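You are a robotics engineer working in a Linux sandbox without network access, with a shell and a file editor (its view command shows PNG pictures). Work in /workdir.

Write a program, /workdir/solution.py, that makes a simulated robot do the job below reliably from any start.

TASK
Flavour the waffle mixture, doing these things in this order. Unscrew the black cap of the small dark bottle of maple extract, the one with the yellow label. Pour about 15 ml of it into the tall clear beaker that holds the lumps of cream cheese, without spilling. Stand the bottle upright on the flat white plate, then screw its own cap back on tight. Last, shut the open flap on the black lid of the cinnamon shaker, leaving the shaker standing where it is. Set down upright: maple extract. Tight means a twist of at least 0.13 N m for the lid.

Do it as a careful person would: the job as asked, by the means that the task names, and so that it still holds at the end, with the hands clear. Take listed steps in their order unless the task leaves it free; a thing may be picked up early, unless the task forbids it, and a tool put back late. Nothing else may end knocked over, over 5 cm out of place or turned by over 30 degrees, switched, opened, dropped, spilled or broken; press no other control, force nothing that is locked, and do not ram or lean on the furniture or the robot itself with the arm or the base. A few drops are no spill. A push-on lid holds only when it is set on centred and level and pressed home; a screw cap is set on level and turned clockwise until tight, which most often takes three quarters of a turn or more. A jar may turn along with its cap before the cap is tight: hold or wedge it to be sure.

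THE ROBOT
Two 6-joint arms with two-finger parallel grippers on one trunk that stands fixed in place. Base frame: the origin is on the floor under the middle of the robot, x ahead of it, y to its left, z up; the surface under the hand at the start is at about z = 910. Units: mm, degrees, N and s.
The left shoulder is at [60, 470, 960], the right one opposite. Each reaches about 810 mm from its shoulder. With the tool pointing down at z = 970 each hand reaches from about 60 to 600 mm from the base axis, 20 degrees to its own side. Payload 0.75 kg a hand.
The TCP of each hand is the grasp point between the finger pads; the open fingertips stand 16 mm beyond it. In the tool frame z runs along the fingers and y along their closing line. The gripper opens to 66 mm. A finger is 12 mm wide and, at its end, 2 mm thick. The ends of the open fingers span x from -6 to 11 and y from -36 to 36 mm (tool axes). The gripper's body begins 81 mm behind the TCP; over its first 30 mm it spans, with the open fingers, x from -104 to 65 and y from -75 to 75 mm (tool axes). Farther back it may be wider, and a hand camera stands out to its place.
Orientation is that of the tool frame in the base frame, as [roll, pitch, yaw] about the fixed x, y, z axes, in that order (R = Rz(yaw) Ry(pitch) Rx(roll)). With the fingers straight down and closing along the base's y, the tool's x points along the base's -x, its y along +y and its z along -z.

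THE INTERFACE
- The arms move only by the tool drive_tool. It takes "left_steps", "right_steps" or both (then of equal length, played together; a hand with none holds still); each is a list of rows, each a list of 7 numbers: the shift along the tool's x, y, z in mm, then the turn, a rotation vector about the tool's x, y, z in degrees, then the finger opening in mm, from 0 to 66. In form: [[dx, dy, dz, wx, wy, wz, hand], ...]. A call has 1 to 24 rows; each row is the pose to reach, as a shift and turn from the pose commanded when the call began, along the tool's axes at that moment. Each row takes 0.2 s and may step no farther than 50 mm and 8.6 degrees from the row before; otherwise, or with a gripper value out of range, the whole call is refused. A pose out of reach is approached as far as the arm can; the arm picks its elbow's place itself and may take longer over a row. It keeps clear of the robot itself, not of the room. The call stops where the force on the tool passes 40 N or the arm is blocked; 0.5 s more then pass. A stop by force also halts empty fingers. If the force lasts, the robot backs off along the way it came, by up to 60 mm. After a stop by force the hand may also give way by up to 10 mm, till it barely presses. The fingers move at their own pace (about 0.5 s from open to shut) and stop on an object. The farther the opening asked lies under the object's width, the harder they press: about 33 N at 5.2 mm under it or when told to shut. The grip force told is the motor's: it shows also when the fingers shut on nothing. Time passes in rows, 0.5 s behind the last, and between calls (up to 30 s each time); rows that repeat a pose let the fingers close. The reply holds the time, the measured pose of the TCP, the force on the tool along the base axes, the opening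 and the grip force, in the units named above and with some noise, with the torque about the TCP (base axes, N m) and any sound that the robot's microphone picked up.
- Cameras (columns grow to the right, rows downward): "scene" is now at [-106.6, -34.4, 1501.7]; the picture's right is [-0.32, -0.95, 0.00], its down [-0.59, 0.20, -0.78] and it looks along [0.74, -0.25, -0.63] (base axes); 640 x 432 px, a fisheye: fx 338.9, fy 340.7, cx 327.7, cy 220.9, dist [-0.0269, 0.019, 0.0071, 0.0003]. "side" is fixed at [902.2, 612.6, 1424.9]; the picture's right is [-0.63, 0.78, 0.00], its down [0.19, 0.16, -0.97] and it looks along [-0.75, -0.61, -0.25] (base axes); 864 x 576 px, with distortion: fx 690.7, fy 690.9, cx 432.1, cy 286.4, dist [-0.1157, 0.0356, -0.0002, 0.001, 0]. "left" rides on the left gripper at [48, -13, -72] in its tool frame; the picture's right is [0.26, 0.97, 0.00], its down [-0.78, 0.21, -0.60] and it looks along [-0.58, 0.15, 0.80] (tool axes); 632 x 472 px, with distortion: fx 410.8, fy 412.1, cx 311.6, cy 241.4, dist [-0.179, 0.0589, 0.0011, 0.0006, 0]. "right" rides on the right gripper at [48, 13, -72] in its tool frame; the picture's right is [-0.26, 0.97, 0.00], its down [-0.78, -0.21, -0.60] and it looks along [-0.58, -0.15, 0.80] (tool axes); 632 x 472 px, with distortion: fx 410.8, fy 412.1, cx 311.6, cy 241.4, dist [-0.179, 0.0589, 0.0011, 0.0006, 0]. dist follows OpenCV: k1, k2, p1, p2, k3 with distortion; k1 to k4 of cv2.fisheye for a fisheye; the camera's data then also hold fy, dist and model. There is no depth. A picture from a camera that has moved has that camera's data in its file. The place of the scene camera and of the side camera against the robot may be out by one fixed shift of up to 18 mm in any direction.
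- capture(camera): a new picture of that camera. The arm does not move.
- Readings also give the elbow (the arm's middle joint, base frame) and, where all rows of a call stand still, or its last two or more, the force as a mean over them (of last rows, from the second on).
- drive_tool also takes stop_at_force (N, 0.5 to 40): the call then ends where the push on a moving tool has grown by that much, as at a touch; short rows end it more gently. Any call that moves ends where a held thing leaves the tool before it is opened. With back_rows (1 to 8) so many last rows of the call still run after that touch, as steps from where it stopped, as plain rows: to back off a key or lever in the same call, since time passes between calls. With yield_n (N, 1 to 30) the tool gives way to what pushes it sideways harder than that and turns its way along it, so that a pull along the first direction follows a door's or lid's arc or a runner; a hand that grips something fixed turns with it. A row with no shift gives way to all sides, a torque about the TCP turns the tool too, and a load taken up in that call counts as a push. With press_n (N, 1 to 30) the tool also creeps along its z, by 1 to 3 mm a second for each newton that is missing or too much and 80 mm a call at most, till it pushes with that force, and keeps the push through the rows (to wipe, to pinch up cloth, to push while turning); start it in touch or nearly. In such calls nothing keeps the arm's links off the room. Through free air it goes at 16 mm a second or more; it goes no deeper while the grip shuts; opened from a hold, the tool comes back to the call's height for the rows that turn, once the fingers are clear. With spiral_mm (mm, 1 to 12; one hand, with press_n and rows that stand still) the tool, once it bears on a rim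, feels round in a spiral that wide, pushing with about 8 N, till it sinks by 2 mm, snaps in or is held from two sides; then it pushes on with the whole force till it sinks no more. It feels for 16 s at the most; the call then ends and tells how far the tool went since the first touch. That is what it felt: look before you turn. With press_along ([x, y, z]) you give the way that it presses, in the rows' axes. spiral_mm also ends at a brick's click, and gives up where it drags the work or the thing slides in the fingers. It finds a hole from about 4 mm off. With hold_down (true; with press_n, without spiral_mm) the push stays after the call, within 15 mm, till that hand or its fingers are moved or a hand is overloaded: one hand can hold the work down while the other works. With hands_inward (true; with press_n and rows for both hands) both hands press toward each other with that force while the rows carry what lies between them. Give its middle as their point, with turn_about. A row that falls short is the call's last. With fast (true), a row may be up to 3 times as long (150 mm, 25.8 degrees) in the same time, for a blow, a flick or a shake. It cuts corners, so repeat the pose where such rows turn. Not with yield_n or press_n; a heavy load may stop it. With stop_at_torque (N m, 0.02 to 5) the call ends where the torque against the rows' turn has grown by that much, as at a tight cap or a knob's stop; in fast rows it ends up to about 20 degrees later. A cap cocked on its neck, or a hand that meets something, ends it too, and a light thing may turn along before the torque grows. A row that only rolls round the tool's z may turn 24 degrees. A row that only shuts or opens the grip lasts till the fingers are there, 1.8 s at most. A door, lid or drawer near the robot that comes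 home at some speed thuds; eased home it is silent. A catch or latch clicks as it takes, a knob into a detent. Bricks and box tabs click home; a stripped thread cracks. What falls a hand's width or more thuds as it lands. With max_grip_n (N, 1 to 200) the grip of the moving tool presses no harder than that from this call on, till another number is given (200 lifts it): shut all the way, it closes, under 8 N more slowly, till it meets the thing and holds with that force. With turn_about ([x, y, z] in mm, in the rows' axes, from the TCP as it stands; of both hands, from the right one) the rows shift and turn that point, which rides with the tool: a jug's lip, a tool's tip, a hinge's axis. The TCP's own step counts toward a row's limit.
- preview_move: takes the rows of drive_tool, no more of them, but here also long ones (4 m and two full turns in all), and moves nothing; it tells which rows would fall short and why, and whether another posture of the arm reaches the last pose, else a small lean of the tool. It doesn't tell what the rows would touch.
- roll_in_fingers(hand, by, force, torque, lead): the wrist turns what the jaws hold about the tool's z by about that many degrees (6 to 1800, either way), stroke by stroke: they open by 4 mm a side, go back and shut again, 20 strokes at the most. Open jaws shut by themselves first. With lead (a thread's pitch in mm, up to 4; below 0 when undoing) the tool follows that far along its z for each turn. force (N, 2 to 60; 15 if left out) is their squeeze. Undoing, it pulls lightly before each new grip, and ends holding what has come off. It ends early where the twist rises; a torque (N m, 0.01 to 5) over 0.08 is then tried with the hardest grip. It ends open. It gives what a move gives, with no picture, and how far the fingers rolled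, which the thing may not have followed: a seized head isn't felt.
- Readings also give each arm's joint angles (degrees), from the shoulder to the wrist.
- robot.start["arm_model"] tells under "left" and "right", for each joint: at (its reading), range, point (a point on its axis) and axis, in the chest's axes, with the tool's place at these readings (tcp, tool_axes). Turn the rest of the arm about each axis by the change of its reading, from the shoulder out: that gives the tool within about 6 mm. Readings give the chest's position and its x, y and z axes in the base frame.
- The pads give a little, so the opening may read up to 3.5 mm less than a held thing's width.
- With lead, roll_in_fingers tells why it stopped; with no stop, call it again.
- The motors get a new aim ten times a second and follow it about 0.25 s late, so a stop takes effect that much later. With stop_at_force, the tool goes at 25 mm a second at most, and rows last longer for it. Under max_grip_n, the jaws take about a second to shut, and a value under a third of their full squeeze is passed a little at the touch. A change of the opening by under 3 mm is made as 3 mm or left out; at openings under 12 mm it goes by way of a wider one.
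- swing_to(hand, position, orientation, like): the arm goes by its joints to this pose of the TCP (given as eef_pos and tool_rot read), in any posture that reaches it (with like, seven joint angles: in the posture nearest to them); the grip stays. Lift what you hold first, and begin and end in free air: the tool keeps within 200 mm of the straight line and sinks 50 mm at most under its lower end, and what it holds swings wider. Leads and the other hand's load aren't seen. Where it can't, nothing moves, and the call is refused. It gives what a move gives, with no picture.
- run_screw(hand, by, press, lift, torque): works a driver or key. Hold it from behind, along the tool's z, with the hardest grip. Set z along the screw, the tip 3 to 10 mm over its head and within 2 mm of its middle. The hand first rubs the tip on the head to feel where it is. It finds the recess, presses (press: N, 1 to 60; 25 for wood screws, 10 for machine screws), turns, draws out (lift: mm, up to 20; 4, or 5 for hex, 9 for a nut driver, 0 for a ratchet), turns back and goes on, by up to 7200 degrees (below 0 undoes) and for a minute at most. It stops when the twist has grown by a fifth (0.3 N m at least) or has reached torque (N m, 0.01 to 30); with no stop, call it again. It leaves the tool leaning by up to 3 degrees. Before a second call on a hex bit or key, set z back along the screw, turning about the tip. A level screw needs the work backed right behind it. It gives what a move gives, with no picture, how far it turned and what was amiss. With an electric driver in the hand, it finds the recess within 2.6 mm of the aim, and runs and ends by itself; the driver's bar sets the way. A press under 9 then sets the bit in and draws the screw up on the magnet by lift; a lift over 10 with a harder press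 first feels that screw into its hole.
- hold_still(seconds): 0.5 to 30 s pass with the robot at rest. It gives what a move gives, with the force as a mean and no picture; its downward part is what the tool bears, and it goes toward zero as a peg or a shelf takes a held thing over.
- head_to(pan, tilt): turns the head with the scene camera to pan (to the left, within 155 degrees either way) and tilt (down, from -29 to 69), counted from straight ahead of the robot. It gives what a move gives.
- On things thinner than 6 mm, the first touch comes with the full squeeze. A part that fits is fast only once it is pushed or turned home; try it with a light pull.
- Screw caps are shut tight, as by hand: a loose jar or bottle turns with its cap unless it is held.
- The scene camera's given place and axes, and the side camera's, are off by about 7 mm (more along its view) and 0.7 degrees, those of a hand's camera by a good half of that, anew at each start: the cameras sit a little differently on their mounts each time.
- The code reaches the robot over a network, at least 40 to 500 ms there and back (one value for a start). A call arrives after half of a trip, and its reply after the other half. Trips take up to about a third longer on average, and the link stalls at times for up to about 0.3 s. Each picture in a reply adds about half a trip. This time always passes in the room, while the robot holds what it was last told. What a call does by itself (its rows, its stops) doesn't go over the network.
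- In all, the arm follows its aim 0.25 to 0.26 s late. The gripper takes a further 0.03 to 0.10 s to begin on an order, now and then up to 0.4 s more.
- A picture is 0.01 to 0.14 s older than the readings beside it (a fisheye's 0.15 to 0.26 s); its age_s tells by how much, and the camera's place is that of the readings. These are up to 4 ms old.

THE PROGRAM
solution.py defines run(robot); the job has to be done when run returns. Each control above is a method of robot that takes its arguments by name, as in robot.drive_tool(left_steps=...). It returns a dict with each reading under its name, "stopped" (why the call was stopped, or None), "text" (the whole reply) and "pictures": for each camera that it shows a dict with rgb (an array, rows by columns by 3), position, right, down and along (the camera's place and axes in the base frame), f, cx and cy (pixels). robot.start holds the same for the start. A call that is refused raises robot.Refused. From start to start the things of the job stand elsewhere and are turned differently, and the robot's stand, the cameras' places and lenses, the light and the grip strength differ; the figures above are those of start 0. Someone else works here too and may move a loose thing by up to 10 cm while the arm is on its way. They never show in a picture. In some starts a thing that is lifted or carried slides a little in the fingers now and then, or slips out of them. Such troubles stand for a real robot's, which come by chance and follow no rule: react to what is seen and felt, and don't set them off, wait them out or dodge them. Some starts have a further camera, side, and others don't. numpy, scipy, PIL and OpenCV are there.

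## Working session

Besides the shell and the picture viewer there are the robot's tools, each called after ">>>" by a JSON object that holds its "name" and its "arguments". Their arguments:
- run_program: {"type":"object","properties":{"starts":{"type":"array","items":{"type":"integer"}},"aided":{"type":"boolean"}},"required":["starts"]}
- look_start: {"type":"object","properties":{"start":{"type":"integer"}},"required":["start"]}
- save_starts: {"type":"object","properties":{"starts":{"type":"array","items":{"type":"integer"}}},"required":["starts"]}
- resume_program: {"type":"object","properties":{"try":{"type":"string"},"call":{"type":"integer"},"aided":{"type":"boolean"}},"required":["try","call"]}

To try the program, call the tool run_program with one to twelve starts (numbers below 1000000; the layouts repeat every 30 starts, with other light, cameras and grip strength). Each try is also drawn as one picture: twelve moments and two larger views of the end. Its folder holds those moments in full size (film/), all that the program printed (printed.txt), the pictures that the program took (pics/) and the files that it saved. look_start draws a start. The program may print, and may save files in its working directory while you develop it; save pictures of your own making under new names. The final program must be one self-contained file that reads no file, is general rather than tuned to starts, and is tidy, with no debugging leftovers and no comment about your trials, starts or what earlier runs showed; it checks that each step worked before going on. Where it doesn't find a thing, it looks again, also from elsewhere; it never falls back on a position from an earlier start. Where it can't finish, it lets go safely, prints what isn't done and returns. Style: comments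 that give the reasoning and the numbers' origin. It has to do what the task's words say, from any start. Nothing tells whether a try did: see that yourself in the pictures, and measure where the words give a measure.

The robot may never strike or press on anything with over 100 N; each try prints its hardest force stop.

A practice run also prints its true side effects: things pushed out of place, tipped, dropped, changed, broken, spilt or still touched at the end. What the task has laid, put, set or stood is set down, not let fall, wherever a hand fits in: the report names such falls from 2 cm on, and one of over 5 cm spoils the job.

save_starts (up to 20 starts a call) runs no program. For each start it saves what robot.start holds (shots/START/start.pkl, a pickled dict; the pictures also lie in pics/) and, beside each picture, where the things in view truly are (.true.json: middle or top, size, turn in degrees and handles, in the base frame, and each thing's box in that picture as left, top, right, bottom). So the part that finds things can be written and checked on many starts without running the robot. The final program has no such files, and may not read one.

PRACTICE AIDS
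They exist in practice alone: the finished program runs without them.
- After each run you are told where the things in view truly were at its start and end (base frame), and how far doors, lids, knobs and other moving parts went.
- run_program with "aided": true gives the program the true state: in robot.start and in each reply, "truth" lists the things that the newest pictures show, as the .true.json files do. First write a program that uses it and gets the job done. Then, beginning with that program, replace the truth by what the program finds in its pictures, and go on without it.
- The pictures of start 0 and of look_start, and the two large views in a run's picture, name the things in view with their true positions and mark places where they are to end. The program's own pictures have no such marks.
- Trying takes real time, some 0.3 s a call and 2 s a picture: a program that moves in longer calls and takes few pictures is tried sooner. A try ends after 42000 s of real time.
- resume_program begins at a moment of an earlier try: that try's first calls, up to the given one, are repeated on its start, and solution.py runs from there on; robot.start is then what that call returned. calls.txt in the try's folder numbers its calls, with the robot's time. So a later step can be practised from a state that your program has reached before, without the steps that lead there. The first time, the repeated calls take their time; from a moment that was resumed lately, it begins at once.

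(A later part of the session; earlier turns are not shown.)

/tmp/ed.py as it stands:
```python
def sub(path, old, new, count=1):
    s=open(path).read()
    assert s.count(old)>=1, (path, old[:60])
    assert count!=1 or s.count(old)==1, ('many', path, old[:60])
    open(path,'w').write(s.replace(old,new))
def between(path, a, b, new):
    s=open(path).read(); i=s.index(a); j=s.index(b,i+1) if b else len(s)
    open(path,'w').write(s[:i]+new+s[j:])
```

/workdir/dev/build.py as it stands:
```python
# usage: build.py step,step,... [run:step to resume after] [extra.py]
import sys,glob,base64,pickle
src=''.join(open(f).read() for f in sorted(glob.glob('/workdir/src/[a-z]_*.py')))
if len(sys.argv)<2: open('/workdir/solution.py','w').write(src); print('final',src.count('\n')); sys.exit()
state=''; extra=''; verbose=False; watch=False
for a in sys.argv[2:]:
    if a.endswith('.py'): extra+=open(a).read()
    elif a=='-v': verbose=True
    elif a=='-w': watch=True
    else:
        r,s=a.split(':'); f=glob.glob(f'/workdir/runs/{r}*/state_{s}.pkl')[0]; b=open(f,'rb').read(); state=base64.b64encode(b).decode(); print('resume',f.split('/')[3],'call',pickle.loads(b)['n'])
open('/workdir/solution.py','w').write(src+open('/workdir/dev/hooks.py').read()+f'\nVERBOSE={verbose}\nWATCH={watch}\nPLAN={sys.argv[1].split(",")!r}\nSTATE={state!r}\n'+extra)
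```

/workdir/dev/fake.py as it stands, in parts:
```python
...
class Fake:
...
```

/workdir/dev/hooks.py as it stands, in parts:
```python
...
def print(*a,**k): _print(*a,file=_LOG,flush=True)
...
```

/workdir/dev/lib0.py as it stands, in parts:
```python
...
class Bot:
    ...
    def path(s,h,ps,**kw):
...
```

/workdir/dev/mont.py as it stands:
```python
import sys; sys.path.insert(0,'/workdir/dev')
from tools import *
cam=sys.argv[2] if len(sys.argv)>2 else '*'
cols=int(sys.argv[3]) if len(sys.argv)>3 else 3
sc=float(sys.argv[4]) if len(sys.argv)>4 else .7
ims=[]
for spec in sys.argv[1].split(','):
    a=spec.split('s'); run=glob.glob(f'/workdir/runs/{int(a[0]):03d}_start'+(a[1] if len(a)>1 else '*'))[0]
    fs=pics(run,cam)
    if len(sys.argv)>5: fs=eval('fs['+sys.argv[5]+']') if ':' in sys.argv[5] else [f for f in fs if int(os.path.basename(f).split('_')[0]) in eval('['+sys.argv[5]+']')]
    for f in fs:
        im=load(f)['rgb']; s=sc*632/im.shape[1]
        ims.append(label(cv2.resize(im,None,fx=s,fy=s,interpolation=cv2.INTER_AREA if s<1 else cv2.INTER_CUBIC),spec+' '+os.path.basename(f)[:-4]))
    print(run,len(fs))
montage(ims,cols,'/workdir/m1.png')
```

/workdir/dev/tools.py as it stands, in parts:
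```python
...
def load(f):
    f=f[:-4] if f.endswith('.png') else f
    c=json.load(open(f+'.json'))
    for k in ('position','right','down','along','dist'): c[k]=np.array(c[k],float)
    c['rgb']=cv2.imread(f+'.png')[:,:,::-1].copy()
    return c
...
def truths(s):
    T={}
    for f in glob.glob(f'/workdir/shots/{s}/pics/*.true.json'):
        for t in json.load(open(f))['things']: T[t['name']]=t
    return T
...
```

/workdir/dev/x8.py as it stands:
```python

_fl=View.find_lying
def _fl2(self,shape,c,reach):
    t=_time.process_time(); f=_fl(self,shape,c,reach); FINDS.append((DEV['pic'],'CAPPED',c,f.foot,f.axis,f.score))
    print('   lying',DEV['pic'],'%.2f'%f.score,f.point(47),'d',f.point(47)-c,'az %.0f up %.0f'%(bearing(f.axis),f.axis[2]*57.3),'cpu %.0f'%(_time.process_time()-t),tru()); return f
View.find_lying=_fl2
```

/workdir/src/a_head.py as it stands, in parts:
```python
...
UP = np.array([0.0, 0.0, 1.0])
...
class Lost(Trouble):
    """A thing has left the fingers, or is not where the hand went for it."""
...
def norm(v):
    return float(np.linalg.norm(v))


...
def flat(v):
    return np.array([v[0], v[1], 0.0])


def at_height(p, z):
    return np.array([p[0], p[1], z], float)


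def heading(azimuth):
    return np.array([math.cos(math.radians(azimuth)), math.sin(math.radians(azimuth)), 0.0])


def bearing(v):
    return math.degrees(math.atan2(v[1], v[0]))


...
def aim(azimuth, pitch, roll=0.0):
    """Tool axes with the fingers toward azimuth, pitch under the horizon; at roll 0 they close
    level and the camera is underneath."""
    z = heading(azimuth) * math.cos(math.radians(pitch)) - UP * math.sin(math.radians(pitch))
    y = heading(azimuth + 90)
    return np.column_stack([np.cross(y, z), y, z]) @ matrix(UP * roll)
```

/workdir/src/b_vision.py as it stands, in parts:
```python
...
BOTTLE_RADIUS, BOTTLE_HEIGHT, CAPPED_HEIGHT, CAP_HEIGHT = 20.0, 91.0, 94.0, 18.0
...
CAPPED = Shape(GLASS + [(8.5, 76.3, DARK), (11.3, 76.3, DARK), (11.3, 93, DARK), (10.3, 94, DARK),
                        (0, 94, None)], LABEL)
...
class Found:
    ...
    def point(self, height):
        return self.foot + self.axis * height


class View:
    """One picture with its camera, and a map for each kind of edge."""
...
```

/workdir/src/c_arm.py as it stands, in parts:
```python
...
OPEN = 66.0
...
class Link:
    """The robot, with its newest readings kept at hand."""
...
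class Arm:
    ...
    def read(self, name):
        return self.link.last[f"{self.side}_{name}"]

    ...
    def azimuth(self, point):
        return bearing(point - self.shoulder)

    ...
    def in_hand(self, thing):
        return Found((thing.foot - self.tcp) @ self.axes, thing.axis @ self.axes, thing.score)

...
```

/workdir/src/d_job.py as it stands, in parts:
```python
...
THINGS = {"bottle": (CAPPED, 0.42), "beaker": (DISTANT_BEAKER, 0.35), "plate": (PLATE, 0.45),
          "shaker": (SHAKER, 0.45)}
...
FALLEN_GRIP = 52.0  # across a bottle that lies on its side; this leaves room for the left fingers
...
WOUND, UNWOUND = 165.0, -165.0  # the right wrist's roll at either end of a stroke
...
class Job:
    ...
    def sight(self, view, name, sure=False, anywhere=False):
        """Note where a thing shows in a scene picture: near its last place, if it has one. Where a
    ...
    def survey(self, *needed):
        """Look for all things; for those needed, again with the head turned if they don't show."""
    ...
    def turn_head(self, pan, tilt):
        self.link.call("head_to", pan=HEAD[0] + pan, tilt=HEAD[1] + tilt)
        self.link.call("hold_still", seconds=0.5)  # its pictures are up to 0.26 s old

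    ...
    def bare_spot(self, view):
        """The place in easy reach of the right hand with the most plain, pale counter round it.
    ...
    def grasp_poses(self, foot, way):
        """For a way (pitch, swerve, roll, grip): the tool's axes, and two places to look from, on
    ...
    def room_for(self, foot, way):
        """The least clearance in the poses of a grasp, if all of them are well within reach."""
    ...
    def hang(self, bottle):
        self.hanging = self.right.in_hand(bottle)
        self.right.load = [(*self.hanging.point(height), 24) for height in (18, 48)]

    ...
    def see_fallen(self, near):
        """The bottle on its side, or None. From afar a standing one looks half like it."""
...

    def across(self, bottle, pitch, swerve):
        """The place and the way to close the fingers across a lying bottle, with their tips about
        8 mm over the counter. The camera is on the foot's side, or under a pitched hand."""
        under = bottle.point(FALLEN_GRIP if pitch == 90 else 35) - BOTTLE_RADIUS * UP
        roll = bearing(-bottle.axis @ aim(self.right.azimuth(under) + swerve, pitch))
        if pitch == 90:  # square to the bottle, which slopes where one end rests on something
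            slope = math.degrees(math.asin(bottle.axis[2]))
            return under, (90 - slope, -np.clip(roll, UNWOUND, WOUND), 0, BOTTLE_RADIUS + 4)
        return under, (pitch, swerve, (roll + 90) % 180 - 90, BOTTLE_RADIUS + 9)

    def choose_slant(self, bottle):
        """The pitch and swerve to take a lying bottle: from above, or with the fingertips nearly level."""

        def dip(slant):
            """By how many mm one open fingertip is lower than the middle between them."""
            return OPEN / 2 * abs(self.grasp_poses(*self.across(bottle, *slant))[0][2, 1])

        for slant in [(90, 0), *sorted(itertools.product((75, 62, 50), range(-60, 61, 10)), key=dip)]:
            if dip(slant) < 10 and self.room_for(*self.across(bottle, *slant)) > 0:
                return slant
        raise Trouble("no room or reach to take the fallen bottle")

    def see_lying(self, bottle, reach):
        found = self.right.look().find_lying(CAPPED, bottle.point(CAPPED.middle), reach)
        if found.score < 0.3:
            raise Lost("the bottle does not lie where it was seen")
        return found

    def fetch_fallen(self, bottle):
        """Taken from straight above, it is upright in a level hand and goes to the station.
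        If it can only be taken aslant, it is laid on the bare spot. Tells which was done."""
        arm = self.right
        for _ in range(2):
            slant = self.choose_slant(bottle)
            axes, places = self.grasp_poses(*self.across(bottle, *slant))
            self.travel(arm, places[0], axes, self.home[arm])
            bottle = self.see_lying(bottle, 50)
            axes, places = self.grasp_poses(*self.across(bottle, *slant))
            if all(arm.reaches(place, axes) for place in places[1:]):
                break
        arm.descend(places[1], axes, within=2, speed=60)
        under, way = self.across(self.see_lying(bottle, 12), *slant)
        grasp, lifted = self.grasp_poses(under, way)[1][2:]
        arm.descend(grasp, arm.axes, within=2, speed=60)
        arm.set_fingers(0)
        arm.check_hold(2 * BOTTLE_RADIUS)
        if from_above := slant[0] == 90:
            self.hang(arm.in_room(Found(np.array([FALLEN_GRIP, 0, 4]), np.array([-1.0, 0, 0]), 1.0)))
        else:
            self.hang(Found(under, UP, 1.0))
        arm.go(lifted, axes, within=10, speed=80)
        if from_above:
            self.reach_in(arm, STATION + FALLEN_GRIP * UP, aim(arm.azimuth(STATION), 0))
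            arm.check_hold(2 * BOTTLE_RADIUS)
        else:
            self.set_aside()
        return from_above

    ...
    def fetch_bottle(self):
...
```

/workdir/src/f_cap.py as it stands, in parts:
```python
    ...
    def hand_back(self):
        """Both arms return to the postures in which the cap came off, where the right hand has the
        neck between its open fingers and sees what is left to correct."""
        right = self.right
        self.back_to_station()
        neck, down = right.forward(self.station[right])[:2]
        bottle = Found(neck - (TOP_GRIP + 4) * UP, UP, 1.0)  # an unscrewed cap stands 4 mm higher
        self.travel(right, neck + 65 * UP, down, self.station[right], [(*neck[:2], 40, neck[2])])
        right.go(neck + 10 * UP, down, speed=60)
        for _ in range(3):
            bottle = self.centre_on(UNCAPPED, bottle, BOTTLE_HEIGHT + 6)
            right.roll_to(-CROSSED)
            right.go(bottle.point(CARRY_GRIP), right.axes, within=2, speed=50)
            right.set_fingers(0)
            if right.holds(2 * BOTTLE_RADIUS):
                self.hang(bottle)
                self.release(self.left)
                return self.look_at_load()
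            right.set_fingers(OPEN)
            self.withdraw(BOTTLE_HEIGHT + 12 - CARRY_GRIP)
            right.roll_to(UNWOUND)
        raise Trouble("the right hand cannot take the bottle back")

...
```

View /workdir/runs/082_start162/film.png

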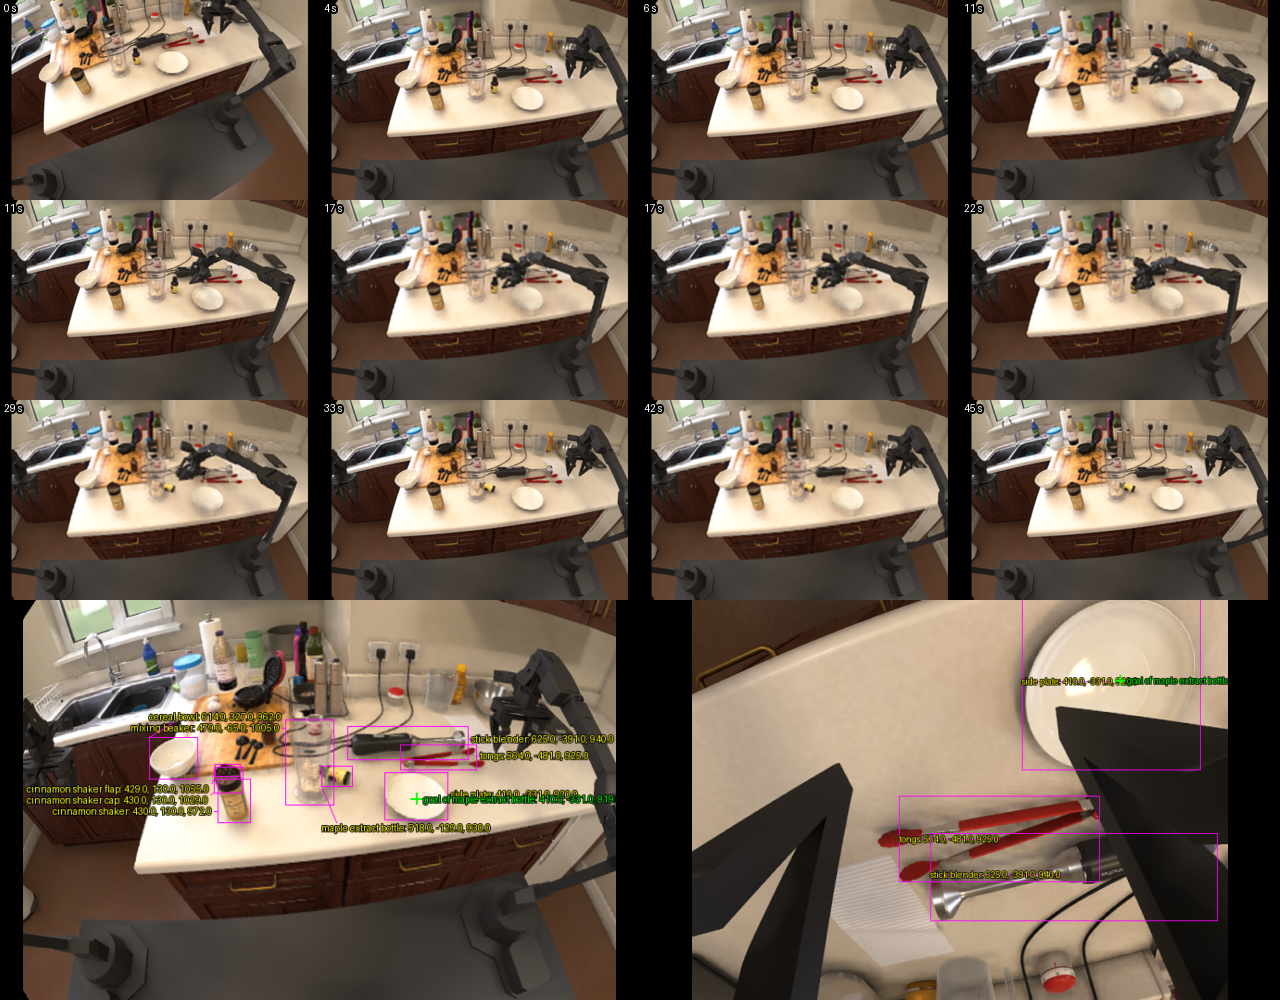

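```bash
cd /workdir; cat dev/t45.py; grep -l choose_slant dev/*.py; cat dev/tools.py | head -50; ls shots | tr '\n' ' '
```

```text
exec(open('/workdir/dev/fake.py').read())
import time
j=Job(Fake(0)); a=j.right; j.seen=dict(beaker=np.array([400,40,910.]),shaker=np.array([380,180,910.]))
for spot,pl in (((410,-625),(350,-330)),((385,-402),(335,-230)),((530,-420),(552,-226)),((455,-473),(421,-250)),((380,-680),(340,-251)),((540,-463),(480,-280))):
  for st in (None,np.array([*pl,917.])):
    j.stood=st; foot=np.array([*spot,910.]); t=time.time()
    print(spot,st is not None,[round(min(j.room_for(foot,(p,s,0,CAP_GRIP)) for p in TIPPING),0) for s in range(-90,91,30)],round(time.time()-t,1))
import json,glob,os,cv2,numpy as np,pickle
def load(f):
    f=f[:-4] if f.endswith('.png') else f
    c=json.load(open(f+'.json'))
    for k in ('position','right','down','along','dist'): c[k]=np.array(c[k],float)
    c['rgb']=cv2.imread(f+'.png')[:,:,::-1].copy()
    return c
def proj(c,P):
    P=np.atleast_2d(P)-c['position']; x,y,z=P@c['right'],P@c['down'],P@c['along']
    k=c['dist']
    if c['model']=='fisheye':
        r=np.hypot(x,y); t=np.arctan2(r,z); d=t*(1+k[0]*t**2+k[1]*t**4+k[2]*t**6+k[3]*t**8)/np.maximum(r,1e-9); a,b=x*d,y*d
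    else:
        x,y=x/z,y/z; r=x*x+y*y; g=1+k[0]*r+k[1]*r*r+k[4]*r**3
        a=x*g+2*k[2]*x*y+k[3]*(r+2*x*x); b=y*g+k[2]*(r+2*y*y)+2*k[3]*x*y
    return np.stack([c['f']*a+c['cx'],c['fy']*b+c['cy']],-1)
def circle(c,r,n=48):
    t=np.linspace(0,2*np.pi,n); return np.array(c)+r*np.stack([np.cos(t),np.sin(t),0*t],1)
def draw(im,uv,col=(0,255,0),s=1):
    for p in uv:
        if np.all(np.abs(p)<5000): cv2.circle(im,(int(round((p[0]+.5)*s-.5)),int(round((p[1]+.5)*s-.5))),1 if s>1 else 0,col,-1)
def montage(ims,cols,out='m1.png',scale=1):
    ims=[cv2.resize(i,None,fx=scale,fy=scale,interpolation=cv2.INTER_AREA if scale<1 else cv2.INTER_CUBIC) if scale!=1 else i for i in ims]
    H=max(i.shape[0] for i in ims); W=max(i.shape[1] for i in ims)
    rows=(len(ims)+cols-1)//cols; M=np.zeros((rows*H,cols*W,3),np.uint8)
    for k,i in enumerate(ims): M[k//cols*H:k//cols*H+i.shape[0],k%cols*W:k%cols*W+i.shape[1]]=i
    cv2.imwrite(out,M[:,:,::-1])
def lastrun(k=-1): return sorted(glob.glob('/workdir/runs/*'),key=lambda p:int(os.path.basename(p).split('_')[0]))[k]
def pics(run,cam='*'): return [f for f in sorted(glob.glob(f'{run}/pics/*_{cam}.png'),key=lambda p:int(os.path.basename(p).split('_')[0])) if not os.path.basename(f).startswith('000')]
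def label(im,t):
    im=im.copy(); cv2.putText(im,str(t),(4,16),0,.55,(0,0,0),3); cv2.putText(im,str(t),(4,16),0,.55,(255,255,0),1); return im
def truths(s):
    T={}
    for f in glob.glob(f'/workdir/shots/{s}/pics/*.true.json'):
        for t in json.load(open(f))['things']: T[t['name']]=t
    return T
def crop(im,m,hw,size,hh=None):
    hh=hh or hw; s=size/2/hw; o=np.array(m)-[hw,hh]
    return cv2.warpAffine(im,np.array([[s,0,(.5-o[0])*s-.5],[0,s,(.5-o[1])*s-.5]]),(size,int(size*hh/hw)),flags=cv2.INTER_CUBIC),o,s
def overlay(v,shape,f,size=500,gamma=1,dots=True,pad=10):
    fr=v.frame(f.foot,f.axis); X,N,K=shape.outline(*(fr@(v.eye-f.foot))[::2]); uv,n=v.lay(f.foot+X@fr,N@fr)
    st=v.edges(uv,n,K,1.6); u=np.clip(uv,[-50,-50],[700,520])
    m=(u.max(0)+u.min(0))/2; hw=np.ptp(u,axis=0).max()/2+pad
    im,o,s=crop(((np.asarray(v.camera['rgb'])/255.)**gamma*255).astype(np.uint8),m,hw,size)
    if dots:
        draw(im,(uv-o)[st>.4],(0,255,0),max(s,1.01)); draw(im,(uv-o)[st<=.4],(255,0,0),max(s,1.01)); draw(im,(uv-o)[np.isnan(st)],(0,100,255),max(s,1.01))
    return label(im,'%.2f'%f.score)
def handpose(c,side):
    # tool pose from the camera's nominal mounting
    s=1 if side=='right' else -1
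0 1 10 100 101 102 103 104 105 106 107 108 109 11 12 13 14 15 16 17 18 19 2 3 4 5 6 60 61 62 63 64 65 66 67 68 69 7 70 71 72 73 74 75 76 77 78 79 8 9 90 91 92 93 94 95 96 97 98 99 
```

```bash
cd /workdir; python3 dev/mont.py 82s162 '*' 3 0.66 10,13,21
```

```text
/workdir/runs/082_start162 3
```

View /workdir/m1.png

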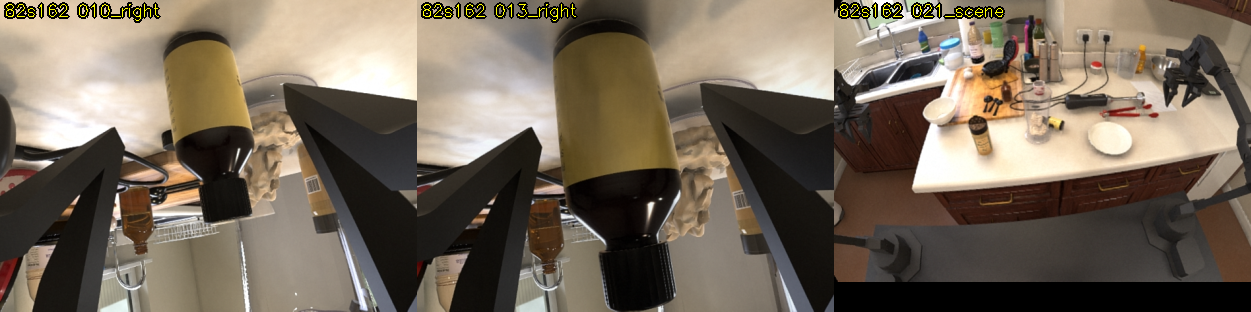

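```bash
cd /workdir; cat dev/fake.py; nproc; python3 - <<'E'
import sys; sys.path.insert(0,'dev')
from tools import *
for s in range(30):
    k=next((x for x in (s,s+60,s+90) if os.path.isdir(f'shots/{x}')),None)
    if k is None: print(s,'-'); continue
    T=truths(k); print(s,k,[T[n]['centre'][:2] if n in T else None for n in ('maple extract bottle','mixing beaker')],end='; ')
print(T['mixing beaker'])
E
```

```text
import sys,pickle; sys.path.insert(0,'/workdir/dev')
from tools import *
import glob as _g
def source(): return ''.join(open(f).read() for f in sorted(_g.glob('/workdir/src/[a-z]_*.py')))
exec(source())
np.set_printoptions(precision=1,suppress=True,linewidth=200)
class Fake:
    def __init__(s,n): s.start=pickle.load(open(f'/workdir/shots/{n}/start.pkl','rb'))
def shots(run,side):
    """(call number, View, tcp, axes, gap) of each hand picture that a find used"""
    run=_g.glob(f'/workdir/runs/{run}*')[0]; C,F=pickle.load(open(run+'/log.pkl','rb'))
    for f in pics(run,side):
        c=load(f); p0,R0=handpose(c,side)
        def pose(r): return np.array(r[side+'_eef_pos']),Rotation.from_euler('xyz',r[side+'_tool_rot'],degrees=True).as_matrix(),r[side+'_finger_gap']
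        ns=sorted({x[0][0] for x in F if x[0][1]==side})
        cand=[(n,pose([r for m,_,r in C if m<n][-1])) for n in ns if any(m<n for m,_,_ in C)]
        n,(p,R,g)=min(cand,key=lambda x:norm(x[1][0]-p0)+100*norm(x[1][1]-R0))
        if norm(p-p0)<5: yield n,View(c),p,R,g,f

def looks(spec,side=None):
    """(record, View, finds) of each hand look of a run, as the program had it"""
    a=spec.split('s'); run=_g.glob(f'/workdir/runs/{int(a[0]):03d}_start'+(a[1] if len(a)>1 else '*'))[0]
    C,F=pickle.load(open(run+'/log.pkl','rb')); L=pickle.load(open(run+'/looks.pkl','rb'))
    for sd in [side] if side else ['right','left']:
        fs=pics(run,sd); k=0
        for l in [l for l in L if l['side']==sd]:
            while norm(np.array(json.load(open(fs[k][:-4]+'.json'))['position'])-l['pos'])>.11: k+=1
            v=View(load(fs[k])); k+=1; v.eye,v.axes=l['eye'],l['vaxes']; v.hide_fingers(l['tcp'],l['axes'],l['gap'])
            yield l,v,[f for f in F if f[0][0]==l['n']]
2
0 0 [[473.0, -79.0], [375.0, 64.0]]; 1 1 [[551.0, -137.0], [419.0, -100.0]]; 2 2 [[265.0, -144.0], [316.0, 0.0]]; 3 3 [[457.0, 2.0], [496.0, 120.0]]; 4 4 [[296.0, -269.0], [340.0, -63.0]]; 5 5 [[349.0, -127.0], [424.0, 46.0]]; 6 6 [[355.0, -183.0], [326.0, 47.0]]; 7 7 [[374.0, -193.0], [416.0, 36.0]]; 8 8 [[364.0, 30.0], [450.0, 46.0]]; 9 9 [[475.0, -138.0], [500.0, 18.0]]; 10 10 [[368.0, -5.0], [474.0, -24.0]]; 11 11 [[562.0, -35.0], [605.0, 125.0]]; 12 12 [[498.0, -167.0], [479.0, -65.0]]; 13 13 [[299.0, -184.0], [370.0, -47.0]]; 14 14 [[419.0, -144.0], [382.0, 33.0]]; 15 15 [[540.0, -167.0], [403.0, -79.0]]; 16 16 [[457.0, -51.0], [410.0, 200.0]]; 17 17 [[313.0, -133.0], [428.0, -2.0]]; 18 18 [[278.0, -71.0], [416.0, 4.0]]; 19 19 [[420.0, 98.0], [544.0, 172.0]]; 20 -
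21 -
22 -
23 -
24 -
25 -
26 -
27 -
28 -
29 -
{'name': 'mixing beaker', 'centre': [544.0, 172.0, 1005.0], 'size': [108.0, 100.0, 190.0], 'yaw': 51.0, 'tilt': 0, 'foot_top_z': [910.0, 1100.0]}
```

```bash
cd /workdir; cat > dev/t46.py <<'E'
exec(open('/workdir/dev/fake.py').read())
import time,collections
j=Job(Fake(0)); a=j.right; rng=np.random.default_rng(1)
def way(b,pitch,swerve,along):
    under=b.point(along)-BOTTLE_RADIUS*UP
    roll=bearing(-b.axis@aim(a.azimuth(under)+swerve,pitch))
    if pitch==90: return under,(90,-np.clip(roll,UNWOUND,WOUND),0,BOTTLE_RADIUS+4)
    return under,(pitch,swerve,(roll+90)%180-90,BOTTLE_RADIUS+9)
def dip(b,*s): return OPEN/2*abs(j.grasp_poses(*way(b,*s))[0][2,1])
def ok(b,S,d=10,room=0): return any(dip(b,*s)<d and j.room_for(*way(b,*s))>room for s in S)
sw=range(-60,61,10)
sets=[('now',[(90,0,52)]+[(p,s,35) for p in (75,62,50) for s in sw],10),
 ('ends',[(p,s,g) for g in (14,50) for p in (75,62,50) for s in sw],10),
 ('p40',[(40,s,g) for g in (35,14,50) for s in sw],10),
 ('sw90',[(p,s,g) for g in (35,14,50) for p in (62,50,40) for s in (-90,-80,-70,70,80,90)],10),
 ('dip16',[(p,s,g) for g in (35,14,50) for p in (75,62,50,40) for s in sw],16)]
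C=collections.Counter(); rows=[]
for n in list(range(int(sys.argv[1]),20,2)):
    T=truths(n); j.seen=dict(beaker=at_height(T['mixing beaker']['centre'],910),shaker=at_height(T['cinnamon shaker']['centre'],910))
    b0=at_height(T['maple extract bottle']['centre'],910+BOTTLE_RADIUS); c=collections.Counter()
    for k in range(16):
        while 1:
            ax=heading(rng.uniform(0,360)); foot=b0+flat(rng.normal(0,10,3))+ax*10+np.cross(UP,ax)*rng.normal(0,20)
            b=Found(foot,ax,1)
            if all(norm(flat(b.point(h)-j.seen['beaker']))>48+r for h,r in ((0,19),(30,19),(60,19),(90,11))): break
        c[next((nm for nm,S,d in sets if ok(b,S,d)),'none')]+=1
    print(n,int(norm(flat(b0-a.shoulder))),int(norm(flat(b0-j.seen['beaker']))),dict(c),flush=True); C+=c
print(C)
E
(timeout 560 python3 dev/t46.py 0 > /tmp/o0 2>&1 &) ; timeout 560 python3 dev/t46.py 1 > /tmp/o1 2>&1; sleep 15; cat /tmp/o0 /tmp/o1
```

```text
0 568 173 {'now': 16}
2 385 152 {'now': 16}
4 310 210 {'now': 16}
6 411 231 {'now': 16}
8 585 87 {'now': 12, 'dip16': 3, 'none': 1}
10 558 107 {'now': 12, 'ends': 2, 'none': 2}
Traceback (most recent call last):
  File "/workdir/dev/t46.py", line 19, in <module>
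    T=truths(n); j.seen=dict(beaker=at_height(T['mixing beaker']['centre'],910),shaker=at_height(T['cinnamon shaker']['centre'],910))
                                                                                                 ~^^^^^^^^^^^^^^^^^^^
KeyError: 'cinnamon shaker'
```

```bash
cd /workdir; sed -i "s/shaker=at_height(T\['cinnamon shaker'\]\['centre'\],910)/shaker=at_height(T.get('cinnamon shaker',{'centre':[480,200,0]})['centre'],910)/" dev/t46.py; (timeout 560 python3 dev/t46.py 0 > /tmp/o0 2>&1 &) ; timeout 560 python3 dev/t46.py 1 > /tmp/o1 2>&1; sleep 20; cat /tmp/o0 /tmp/o1
```

```text
0 568 173 {'now': 16}
2 385 152 {'now': 16}
4 310 210 {'now': 16}
6 411 231 {'now': 16}
8 585 87 {'now': 12, 'dip16': 3, 'none': 1}
10 558 107 {'now': 12, 'ends': 2, 'none': 2}
12 532 103 {'now': 13, 'ends': 3}
14 485 180 {'now': 16}
16 577 255 {'now': 16}
18 454 157 {'now': 15, 'ends': 1}
Counter({'now': 148, 'ends': 6, 'dip16': 3, 'none': 3})
1 593 137 {'now': 12, 'ends': 3, 'dip16': 1}
3 616 124 {'ends': 2, 'now': 11, 'dip16': 2, 'none': 1}
5 448 188 {'now': 16}
7 418 232 {'now': 16}
9 531 157 {'now': 16}
11 664 165 {'none': 3, 'now': 6, 'dip16': 5, 'p40': 2}
13 372 154 {'now': 16}
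15 567 162 {'now': 15, 'sw90': 1}
17 421 174 {'now': 16}
19 672 144 {'none': 2, 'dip16': 3, 'now': 9, 'ends': 1, 'p40': 1}
Counter({'now': 133, 'dip16': 11, 'ends': 6, 'none': 6, 'p40': 3, 'sw90': 1})
```

```bash
cd /workdir; cat > dev/t47.py <<'E'
src=open('/workdir/dev/t46.py').read(); exec(src[:src.index('C=collections')])
j.seen=dict(beaker=np.array([479,-65,910.]),shaker=np.array([430,130,910.]))
v=View(load('/workdir/runs/082_start162/pics/021_scene.png')); j.link.look=lambda c:v
f=j.see_fallen(np.array([490,-170,1000.])); print(f.point(47),bearing(f.axis),f.score)
for n in THINGS:
    j.seen.pop(n,None); j.sight(v,n)
print(j.seen)
for nm,S,d in sets:
    print(nm,[(s,round(dip(f,*s)),round(j.room_for(*way(f,*s)))) for s in S if dip(f,*s)<d and j.room_for(*way(f,*s))>-12])
E
python3 dev/t47.py
```

```text
[ 516. -115.  930.] 61.57705897490195 0.5706679628511541
{'beaker': array([475.3, -57.6, 910. ]), 'plate': array([ 409.2, -317.8,  910. ]), 'shaker': array([428.8, 139.6, 910. ])}
now []
ends [((75, 50, 14), 4, -10), ((75, 60, 14), 5, -6), ((62, 30, 14), 2, -4), ((62, 40, 14), 4, 3), ((62, 50, 14), 7, 3), ((62, 60, 14), 10, 3), ((50, 10, 14), 7, -6), ((50, 20, 14), 2, 3), ((50, 30, 14), 2, 3), ((50, 40, 14), 7, 3)]
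p40 [((40, 20, 14), 3, 3), ((40, 30, 14), 3, 2), ((40, 40, 14), 10, 3)]
sw90 []
dip16 [((75, 50, 14), 4, -10), ((75, 60, 14), 5, -6), ((62, 30, 14), 2, -4), ((62, 40, 14), 4, 3), ((62, 50, 14), 7, 3), ((62, 60, 14), 10, 3), ((50, 10, 14), 7, -6), ((50, 20, 14), 2, 3), ((50, 30, 14), 2, 3), ((50, 40, 14), 7, 3), ((50, 50, 14), 11, 3), ((50, 60, 14), 14, 4), ((40, 20, 14), 3, 3), ((40, 30, 14), 3, 2), ((40, 40, 14), 10, 3), ((40, 50, 14), 15, 4)]
```

```bash
cd /workdir; python3 - <<'E'
exec(open('/tmp/ed.py').read())
p='/workdir/src/d_job.py'
sub(p,"def across(self, bottle, pitch, swerve):","def across(self, bottle, pitch, swerve, along):")
sub(p,"under = bottle.point(FALLEN_GRIP if pitch == 90 else 35) - BOTTLE_RADIUS * UP","under = bottle.point(along) - BOTTLE_RADIUS * UP")
sub(p,'''"""The pitch and swerve to take a lying bottle: from above, or with the fingertips nearly level."""''',
'''"""The pitch, swerve and place along a lying bottle to take it: from above, or else with the
        fingertips nearly level, by the middle of its body or, in a tight place, by either end."""''')
sub(p,"""        for slant in [(90, 0), *sorted(itertools.product((75, 62, 50), range(-60, 61, 10)), key=dip)]:
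""","""        aslant = [sorted(itertools.product((75, 62, 50), range(-60, 61, 10), [along]), key=dip)
                  for along in (35, 15, 50)]
        for slant in itertools.chain([(90, 0, FALLEN_GRIP)], *aslant):
""")
sub(p,"""        under, way = self.across(self.see_lying(bottle, 12), *slant)
        grasp, lifted = self.grasp_poses(under, way)[1][2:]
""","""        bottle = self.see_lying(bottle, 12)
        grasp, lifted = self.grasp_poses(*self.across(bottle, *slant))[1][2:]
""")
sub(p,"""            self.hang(Found(under, UP, 1.0))
""","""            self.hang(bottle)
            self.hanging = arm.in_hand(Found(bottle.point(CAPPED.middle) - BOTTLE_RADIUS * UP, UP, 1.0))  # its new foot
""")
E
cat > dev/x16.py <<'E'

def refetch(job):
    job.turn_head(0,0); job.bare_spot(job.survey('beaker','plate','shaker'))
    first=[1]; fs=Job.fetch_standing; st=Job.survey
    def _f(self):
        if first: first.pop(); raise Lost('test')
        return fs(self)
    sf=Job.see_fallen
    def _sf(self,near):
        Job.see_fallen=sf; return sf(self,np.array([480,-150,1000.]))
    def _s(self,*n):
        Job.survey=st; return st(self,*[x for x in n if x!='bottle'])
    Job.fetch_standing=_f; Job.see_fallen=_sf; Job.survey=_s
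    job.fetch_bottle()
_cs=Job.choose_slant
def _cs2(self,b):
    r=_cs(self,b); print('   slant',r); return r
Job.choose_slant=_cs2
E
python3 dev/build.py refetch,hand_to_left,unscrew dev/x4.py dev/x8.py dev/x16.py; awk 'length>120' src/*.py | wc -l; grep -l "topple\|def drop\|def dump" dev/x*.py; grep -n "^def " dev/x{5,6,7,9,10,11,13}.py | grep -v "def _" | cut -c1-120
```

```text
0
dev/x11.py
dev/x3.py
dev/x5.py
dev/x6.py
dev/x5.py:2:def dump(job):
dev/x6.py:1:def finish(job):
dev/x6.py:3:def capshot(job):
dev/x6.py:5:def t(job): job.link.look('scene'); print(tru()); show(job.right)
dev/x6.py:6:def prep(job):
dev/x6.py:12:def relook(job): job.look_at_lid()
dev/x6.py:55:def trace(job):
dev/x6.py:77:def dump(job):
dev/x9.py:14:def run(robot):
dev/x10.py:2:def more(job):
dev/x13.py:2:def refetch(job):
```

>>> {"name": "resume_program", "arguments": {"try": "082_start162", "call": 16, "aided": true}}

```text
start 162: the program crashed; ended at 33 s after 0 calls; force stops 0; side effects: extract tipped; picture: runs/083_start162/film.png
truly, at the start (base frame, mm): maple extract bottle middle [498.0, -167.0, 955.0], turned -158.0 degrees; mixing beaker middle [479.0, -65.0, 1005.0], turned 83.0 degrees; side plate middle [410.0, -331.0, 920.0], turned -4.0 degrees; cinnamon shaker flap middle [429.0, 130.0, 1055.0], turned to 88.0 degrees (shut 0.0, open 110.0); tongs middle [564.0, -481.0, 925.0], turned -90.0 degrees; cinnamon shaker cap middle [430.0, 130.0, 1029.0], turned -90.0 degrees; lid middle [498.0, -167.0, 995.0], turned -158.0 degrees; cereal bowl middle [614.0, 327.0, 962.0], turned -90.0 degrees; cinnamon shaker middle [430.0, 130.0, 972.0], turned -90.0 degrees; stick blender middle [625.0, -391.0, 940.0], turned -90.0 degrees; blender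 button middle [625.0, -282.0, 969.0], slid to -0.0 (shut 0.0, open 3.0)
truly, at the end (base frame, mm): maple extract bottle middle [518.0, -129.0, 930.0], turned 146.0 degrees; mixing beaker middle [479.0, -65.0, 1005.0], turned 83.0 degrees; side plate middle [410.0, -331.0, 920.0], turned -4.0 degrees; cinnamon shaker flap middle [429.0, 130.0, 1055.0], turned to 88.0 degrees (shut 0.0, open 110.0); tongs middle [564.0, -481.0, 925.0], turned -90.0 degrees; cinnamon shaker cap middle [430.0, 130.0, 1029.0], turned -90.0 degrees; cereal bowl middle [614.0, 327.0, 962.0], turned -90.0 degrees; stick blender middle [625.0, -391.0, 940.0], turned -90.0 degrees; blender button middle [625.0, -282.0, 969.0], slid to -0.0 (shut 0.0, open 3.0); cinnamon shaker middle [430.0, 130.0, 972.0], turned -90.0 degrees
truly, parts that move: cinnamon shaker flap turns from 0 (shut) to 110 (open) degrees: 88 at the start, 88 to 88 on the way, 88 at the end; blender button slides from 0 (shut) to 3 (open) mm: -0 at the start, -0 to -0 on the way, -0 at the end; left gadget drawer slides from 0 (shut) to 360 (open) mm: 0 at the start, 0 to 0 on the way, 0 at the end
Traceback (most recent call last):
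  File "solution.py", line 1910, in run
    job=thaw(robot,pickle.loads(base64.b64decode(STATE))) if STATE else Job(robot)
                                                                        ~~~^^^^^^^
  File "solution.py", line 891, in __init__
    self.left, self.right = Arm(self.link, "left"), Arm(self.link, "right")
                            ~~~^^^^^^^^^^^^^^^^^^^
  File "solution.py", line 520, in __init__
    camera = View(link.robot.start["pictures"][side])
                  ~~~~~~~~~~~~~~~~~~~~~~~~~~~~^^^^^^
KeyError: 'left'
```

```bash
cd /workdir; cat dev/x11.py | cut -c1-200 | head -30
```

```text
# topples the bottle on purpose at its first lift
_go=Arm.go
def _go2(self,tcp,axes,*a,**k):
    if self.side=='right' and self.load and self.opening==0 and 'dropped' not in DEV and k.get('speed')==80:
        DEV['dropped']=1; goal=self.needed(tcp,axes); o=self.order
        rnd=np.random.default_rng(int(self.tcp[0]*10))
        self.drive(o+.35*(goal-o),speed=80)
        self.drive(self.order+self.rolled(rnd.choice([-40,40])) if self.axes[2,2]>-.9 else self.order+np.array([0,0,0,0,-25,0]))
        self.opening=OPEN
        try: self.drive(self.order,rest=3)
        except Lost: pass
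        self.link.call('hold_still',seconds=1); self.link.look('scene'); print('dropped',DEV['n'],self.tcp,tru())
        raise Lost('dropped')
    return _go(self,tcp,axes,*a,**k)
Arm.go=_go2
_ff=Job.fetch_fallen
def _ff2(self,b):
    t=_time.process_time(); r=_ff(self,b); self.link.look('scene'); print('   fallen fetched',r,DEV['n'],tru()); return r
Job.fetch_fallen=_ff2
```

```bash
cd /workdir; cat >> dev/x16.py <<'E'
_li=Link.__init__
def _li2(self,robot):
    P=robot.start.setdefault('pictures',{})
    for s in ('left','right'):
        if s not in P: P[s]=robot.capture(camera=s)['pictures'][s]
    _li(self,robot)
Link.__init__=_li2
E
python3 dev/build.py refetch,hand_to_left,unscrew dev/x4.py dev/x8.py dev/x16.py
```

```text
(no output)
```

>>> {"name": "resume_program", "arguments": {"try": "082_start162", "call": 16, "aided": true}}

```text
start 162: the program ran to its end; ended at 177 s after 78 calls; force stops 0; side effects: extract tipped; extract is still touched; picture: runs/084_start162/film.png
truly, at the start (base frame, mm): maple extract bottle middle [498.0, -167.0, 955.0], turned -158.0 degrees; mixing beaker middle [479.0, -65.0, 1005.0], turned 83.0 degrees; side plate middle [410.0, -331.0, 920.0], turned -4.0 degrees; cinnamon shaker flap middle [429.0, 130.0, 1055.0], turned to 88.0 degrees (shut 0.0, open 110.0); tongs middle [564.0, -481.0, 925.0], turned -90.0 degrees; cinnamon shaker cap middle [430.0, 130.0, 1029.0], turned -90.0 degrees; lid middle [498.0, -167.0, 995.0], turned -158.0 degrees; cereal bowl middle [614.0, 327.0, 962.0], turned -90.0 degrees; cinnamon shaker middle [430.0, 130.0, 972.0], turned -90.0 degrees; stick blender middle [625.0, -391.0, 940.0], turned -90.0 degrees; blender button middle [625.0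, -282.0, 969.0], slid to -0.0 (shut 0.0, open 3.0)
truly, at the end (base frame, mm): maple extract bottle middle [131.0, -34.0, 1019.0], turned -129.0 degrees; mixing beaker middle [479.0, -65.0, 1005.0], turned 83.0 degrees; side plate middle [410.0, -331.0, 920.0], turned -4.0 degrees; cinnamon shaker flap middle [429.0, 130.0, 1055.0], turned to 88.0 degrees (shut 0.0, open 110.0); lid middle [122.0, -66.0, 1042.0], turned -129.0 degrees; cinnamon shaker middle [430.0, 130.0, 972.0], turned -90.0 degrees; cinnamon shaker cap middle [430.0, 130.0, 1029.0], turned -90.0 degrees; cream cheese lump middle [479.0, -69.0, 939.0]; cream cheese slice middle [494.0, -67.0, 971.0]
truly, parts that move: cinnamon shaker flap turns from 0 (shut) to 110 (open) degrees: 88 at the start, 88 to 88 on the way, 88 at the end; blender button slides from 0 (shut) to 3 (open) mm: -0 at the start, -0 to -0 on the way, -0 at the end; left gadget drawer slides from 0 (shut) to 360 (open) mm: 0 at the start, 0 to 0 on the way, 0 at the end; right gadget drawer slides from 0 (shut) to 360 (open) mm: 0 at the start, 0 to 0 on the way, 0 at the end; cutlery drawer slides from 0 (shut) to 360 (open) mm: 0 at the start, 0 to 0 on the way, 0 at the end
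cannot see the bottle")
<run_path>.Trouble: the left hand cannot see the bottle
```

```bash
cd /workdir; tail -42 runs/084_start162/log.txt | cut -c1-215; python3 dev/mont.py 84s162 '*' 4 0.5 -12:
```

```text
   fingers 66 7 right [ 308.2 -470.8 1162.4] q [ -0.8 -21.   91.6   0.9 104.5  -0.4] lead [ 0.2  0.3 -0.3  0.2 -0.2 -0.5] gap 66.0 F [7.0, 0.0, 4.6] T 0.07
   lying (9, 'scene') 0.59 [ 531.5 -117.   916.4] d [ 51.5  33.  -13.6] az 61 up 4 cpu 7 maple  [518.0, -129.0, 930.0] y146.0 t90
   slant (50, 20, 15)
   lying (11, 'right') 0.50 [ 521.3 -123.6  929.7] d [ 5.1 -9.1 -0.3] az 56 up 1 cpu 1 maple  [518.0, -129.0, 930.0] y146.0 t90 | lid [541.0, -96.0, 930.0] y146.0 t90 | rel 0
   lying (15, 'right') 0.41 [ 519.  -123.2  930. ] d [-2.3  0.4  0.3] az 56 up 1 cpu 1 maple  [518.0, -129.0, 930.0] y146.0 t90 | lid [541.0, -96.0, 930.0] y146.0 t90 | rel 0
   fingers 0 23 right [ 494.8 -153.6  936.7] q [ 30.2  18.2  99.4  34.8  28.8 -52.1] lead [ 0.3  0.9 -1.   1.3  0.4 -0.8] gap 38.8 F [0.2, 0.7, 5.0] T 0.2
   lower 40 True [ 372.1 -520.1  964.5] by [  1.    1.1 -22.6] 
   fingers 66 41 right [ 371.5 -518.8  940.1] q [ -7.6 -23.3 147.4  -8.   15.1   8.4] lead [ 0.7  2.  -0.7  0.7 -0.9 -0.8] gap 66.0 F [-5.1, 1.1, -0.1] T 0.07
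   stood [ 411.2 -528.5  915.8]
   fingers 66 42 right [ 371.5 -518.8  940.1] q [ -7.6 -23.3 147.4  -8.   15.1   8.4] lead [ 0.7  2.  -0.7  0.7 -0.9 -0.8] gap 66.0 F [-4.1, 2.3, 0.6] T 0.07
   lying (45, 'scene') 0.78 [ 419.4 -523.5  918.9] d [ 47.9  -4.7 -11.1] az -12 up 1 cpu 5 maple  [409.0, -529.0, 929.0] y78.0 t90 | lid [448.0, -537.0, 929.0] y78.0 t90 | rel 0
   slant (90, 0, 52.0)
   lying (47, 'right') 0.74 [ 414.8 -535.1  931.9] d [  5.7 -21.6   1.9] az -10 up 3 cpu 1 maple  [409.0, -529.0, 929.0] y78.0 t90 | lid [448.0, -537.0, 929.0] y78.0 t90 | rel 0
   lying (53, 'right') 0.85 [ 412.1 -534.6  928.9] d [-2.7  0.5 -3. ] az -10 up 3 cpu 0 maple  [409.0, -529.0, 929.0] y78.0 t90 | lid [448.0, -537.0, 929.0] y78.0 t90 | rel 0
   fingers 0 56 right [ 417.1 -534.9  931.4] q [-10.3   3.7 110.9  -0.   62.2   0.3] lead [ 0.9  1.5 -0.7  0.1 -0.1 -0.2] gap 36.8 F [6.9, -1.0, 11.3] T -0.05
== refetch call 59 t 146.7 real 152 maple  [129.0, -27.0, 1024.0] y-159.0 t79 | lid [122.0, -65.0, 1031.0] y-159.0 t79 | rel 0
   find (62, 'left') LABELLED_SIDE 0.20 [ 157.5  -51.  1017.3] d [ 47.9 -14.5  26.3] lean [-1.2 -0. ]
   find (65, 'left') LABELLED_SIDE 0.18 [ 156.5  -66.4 1025.3] d [ 46.9 -29.9  34.3] lean [-1.9 -0. ]
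   find (68, 'left') LABELLED_SIDE 0.33 [ 166.5  -59.4 1016.2] d [ 56.9 -22.9  25.1] lean [-2.6  0.7]
   find (71, 'left') LABELLED_SIDE 0.12 [ 158.   -69.  1019.4] d [-8.5 -9.6  3.2] lean [-2.1  0.7]
FAIL hand_to_left [('hand_to_left', 1289)] <run_path>.Trouble: the left hand cannot see the bottle
    73 left [ 100.5   65.3 1001. ] q [ 85.   -0.8 150.5   1.6 -59.4  -0.8] lead [ 0.   0.5  0.1 -0.  -1.   0.1] gap 66.0 F [1.4, -2.5, 9.5] T -0.09
    73 right [ 111.1  -41.3 1041.6] q [ 83.2  -5.9 143.1   0.  -46.4  -0.2] lead [ 0.1 -0.3 -0.4 -0.1 -0.1  0.2] gap 38.8 F [-0.6, -4.0, 0.1] T -0.05
/workdir/runs/084_start162 12
```

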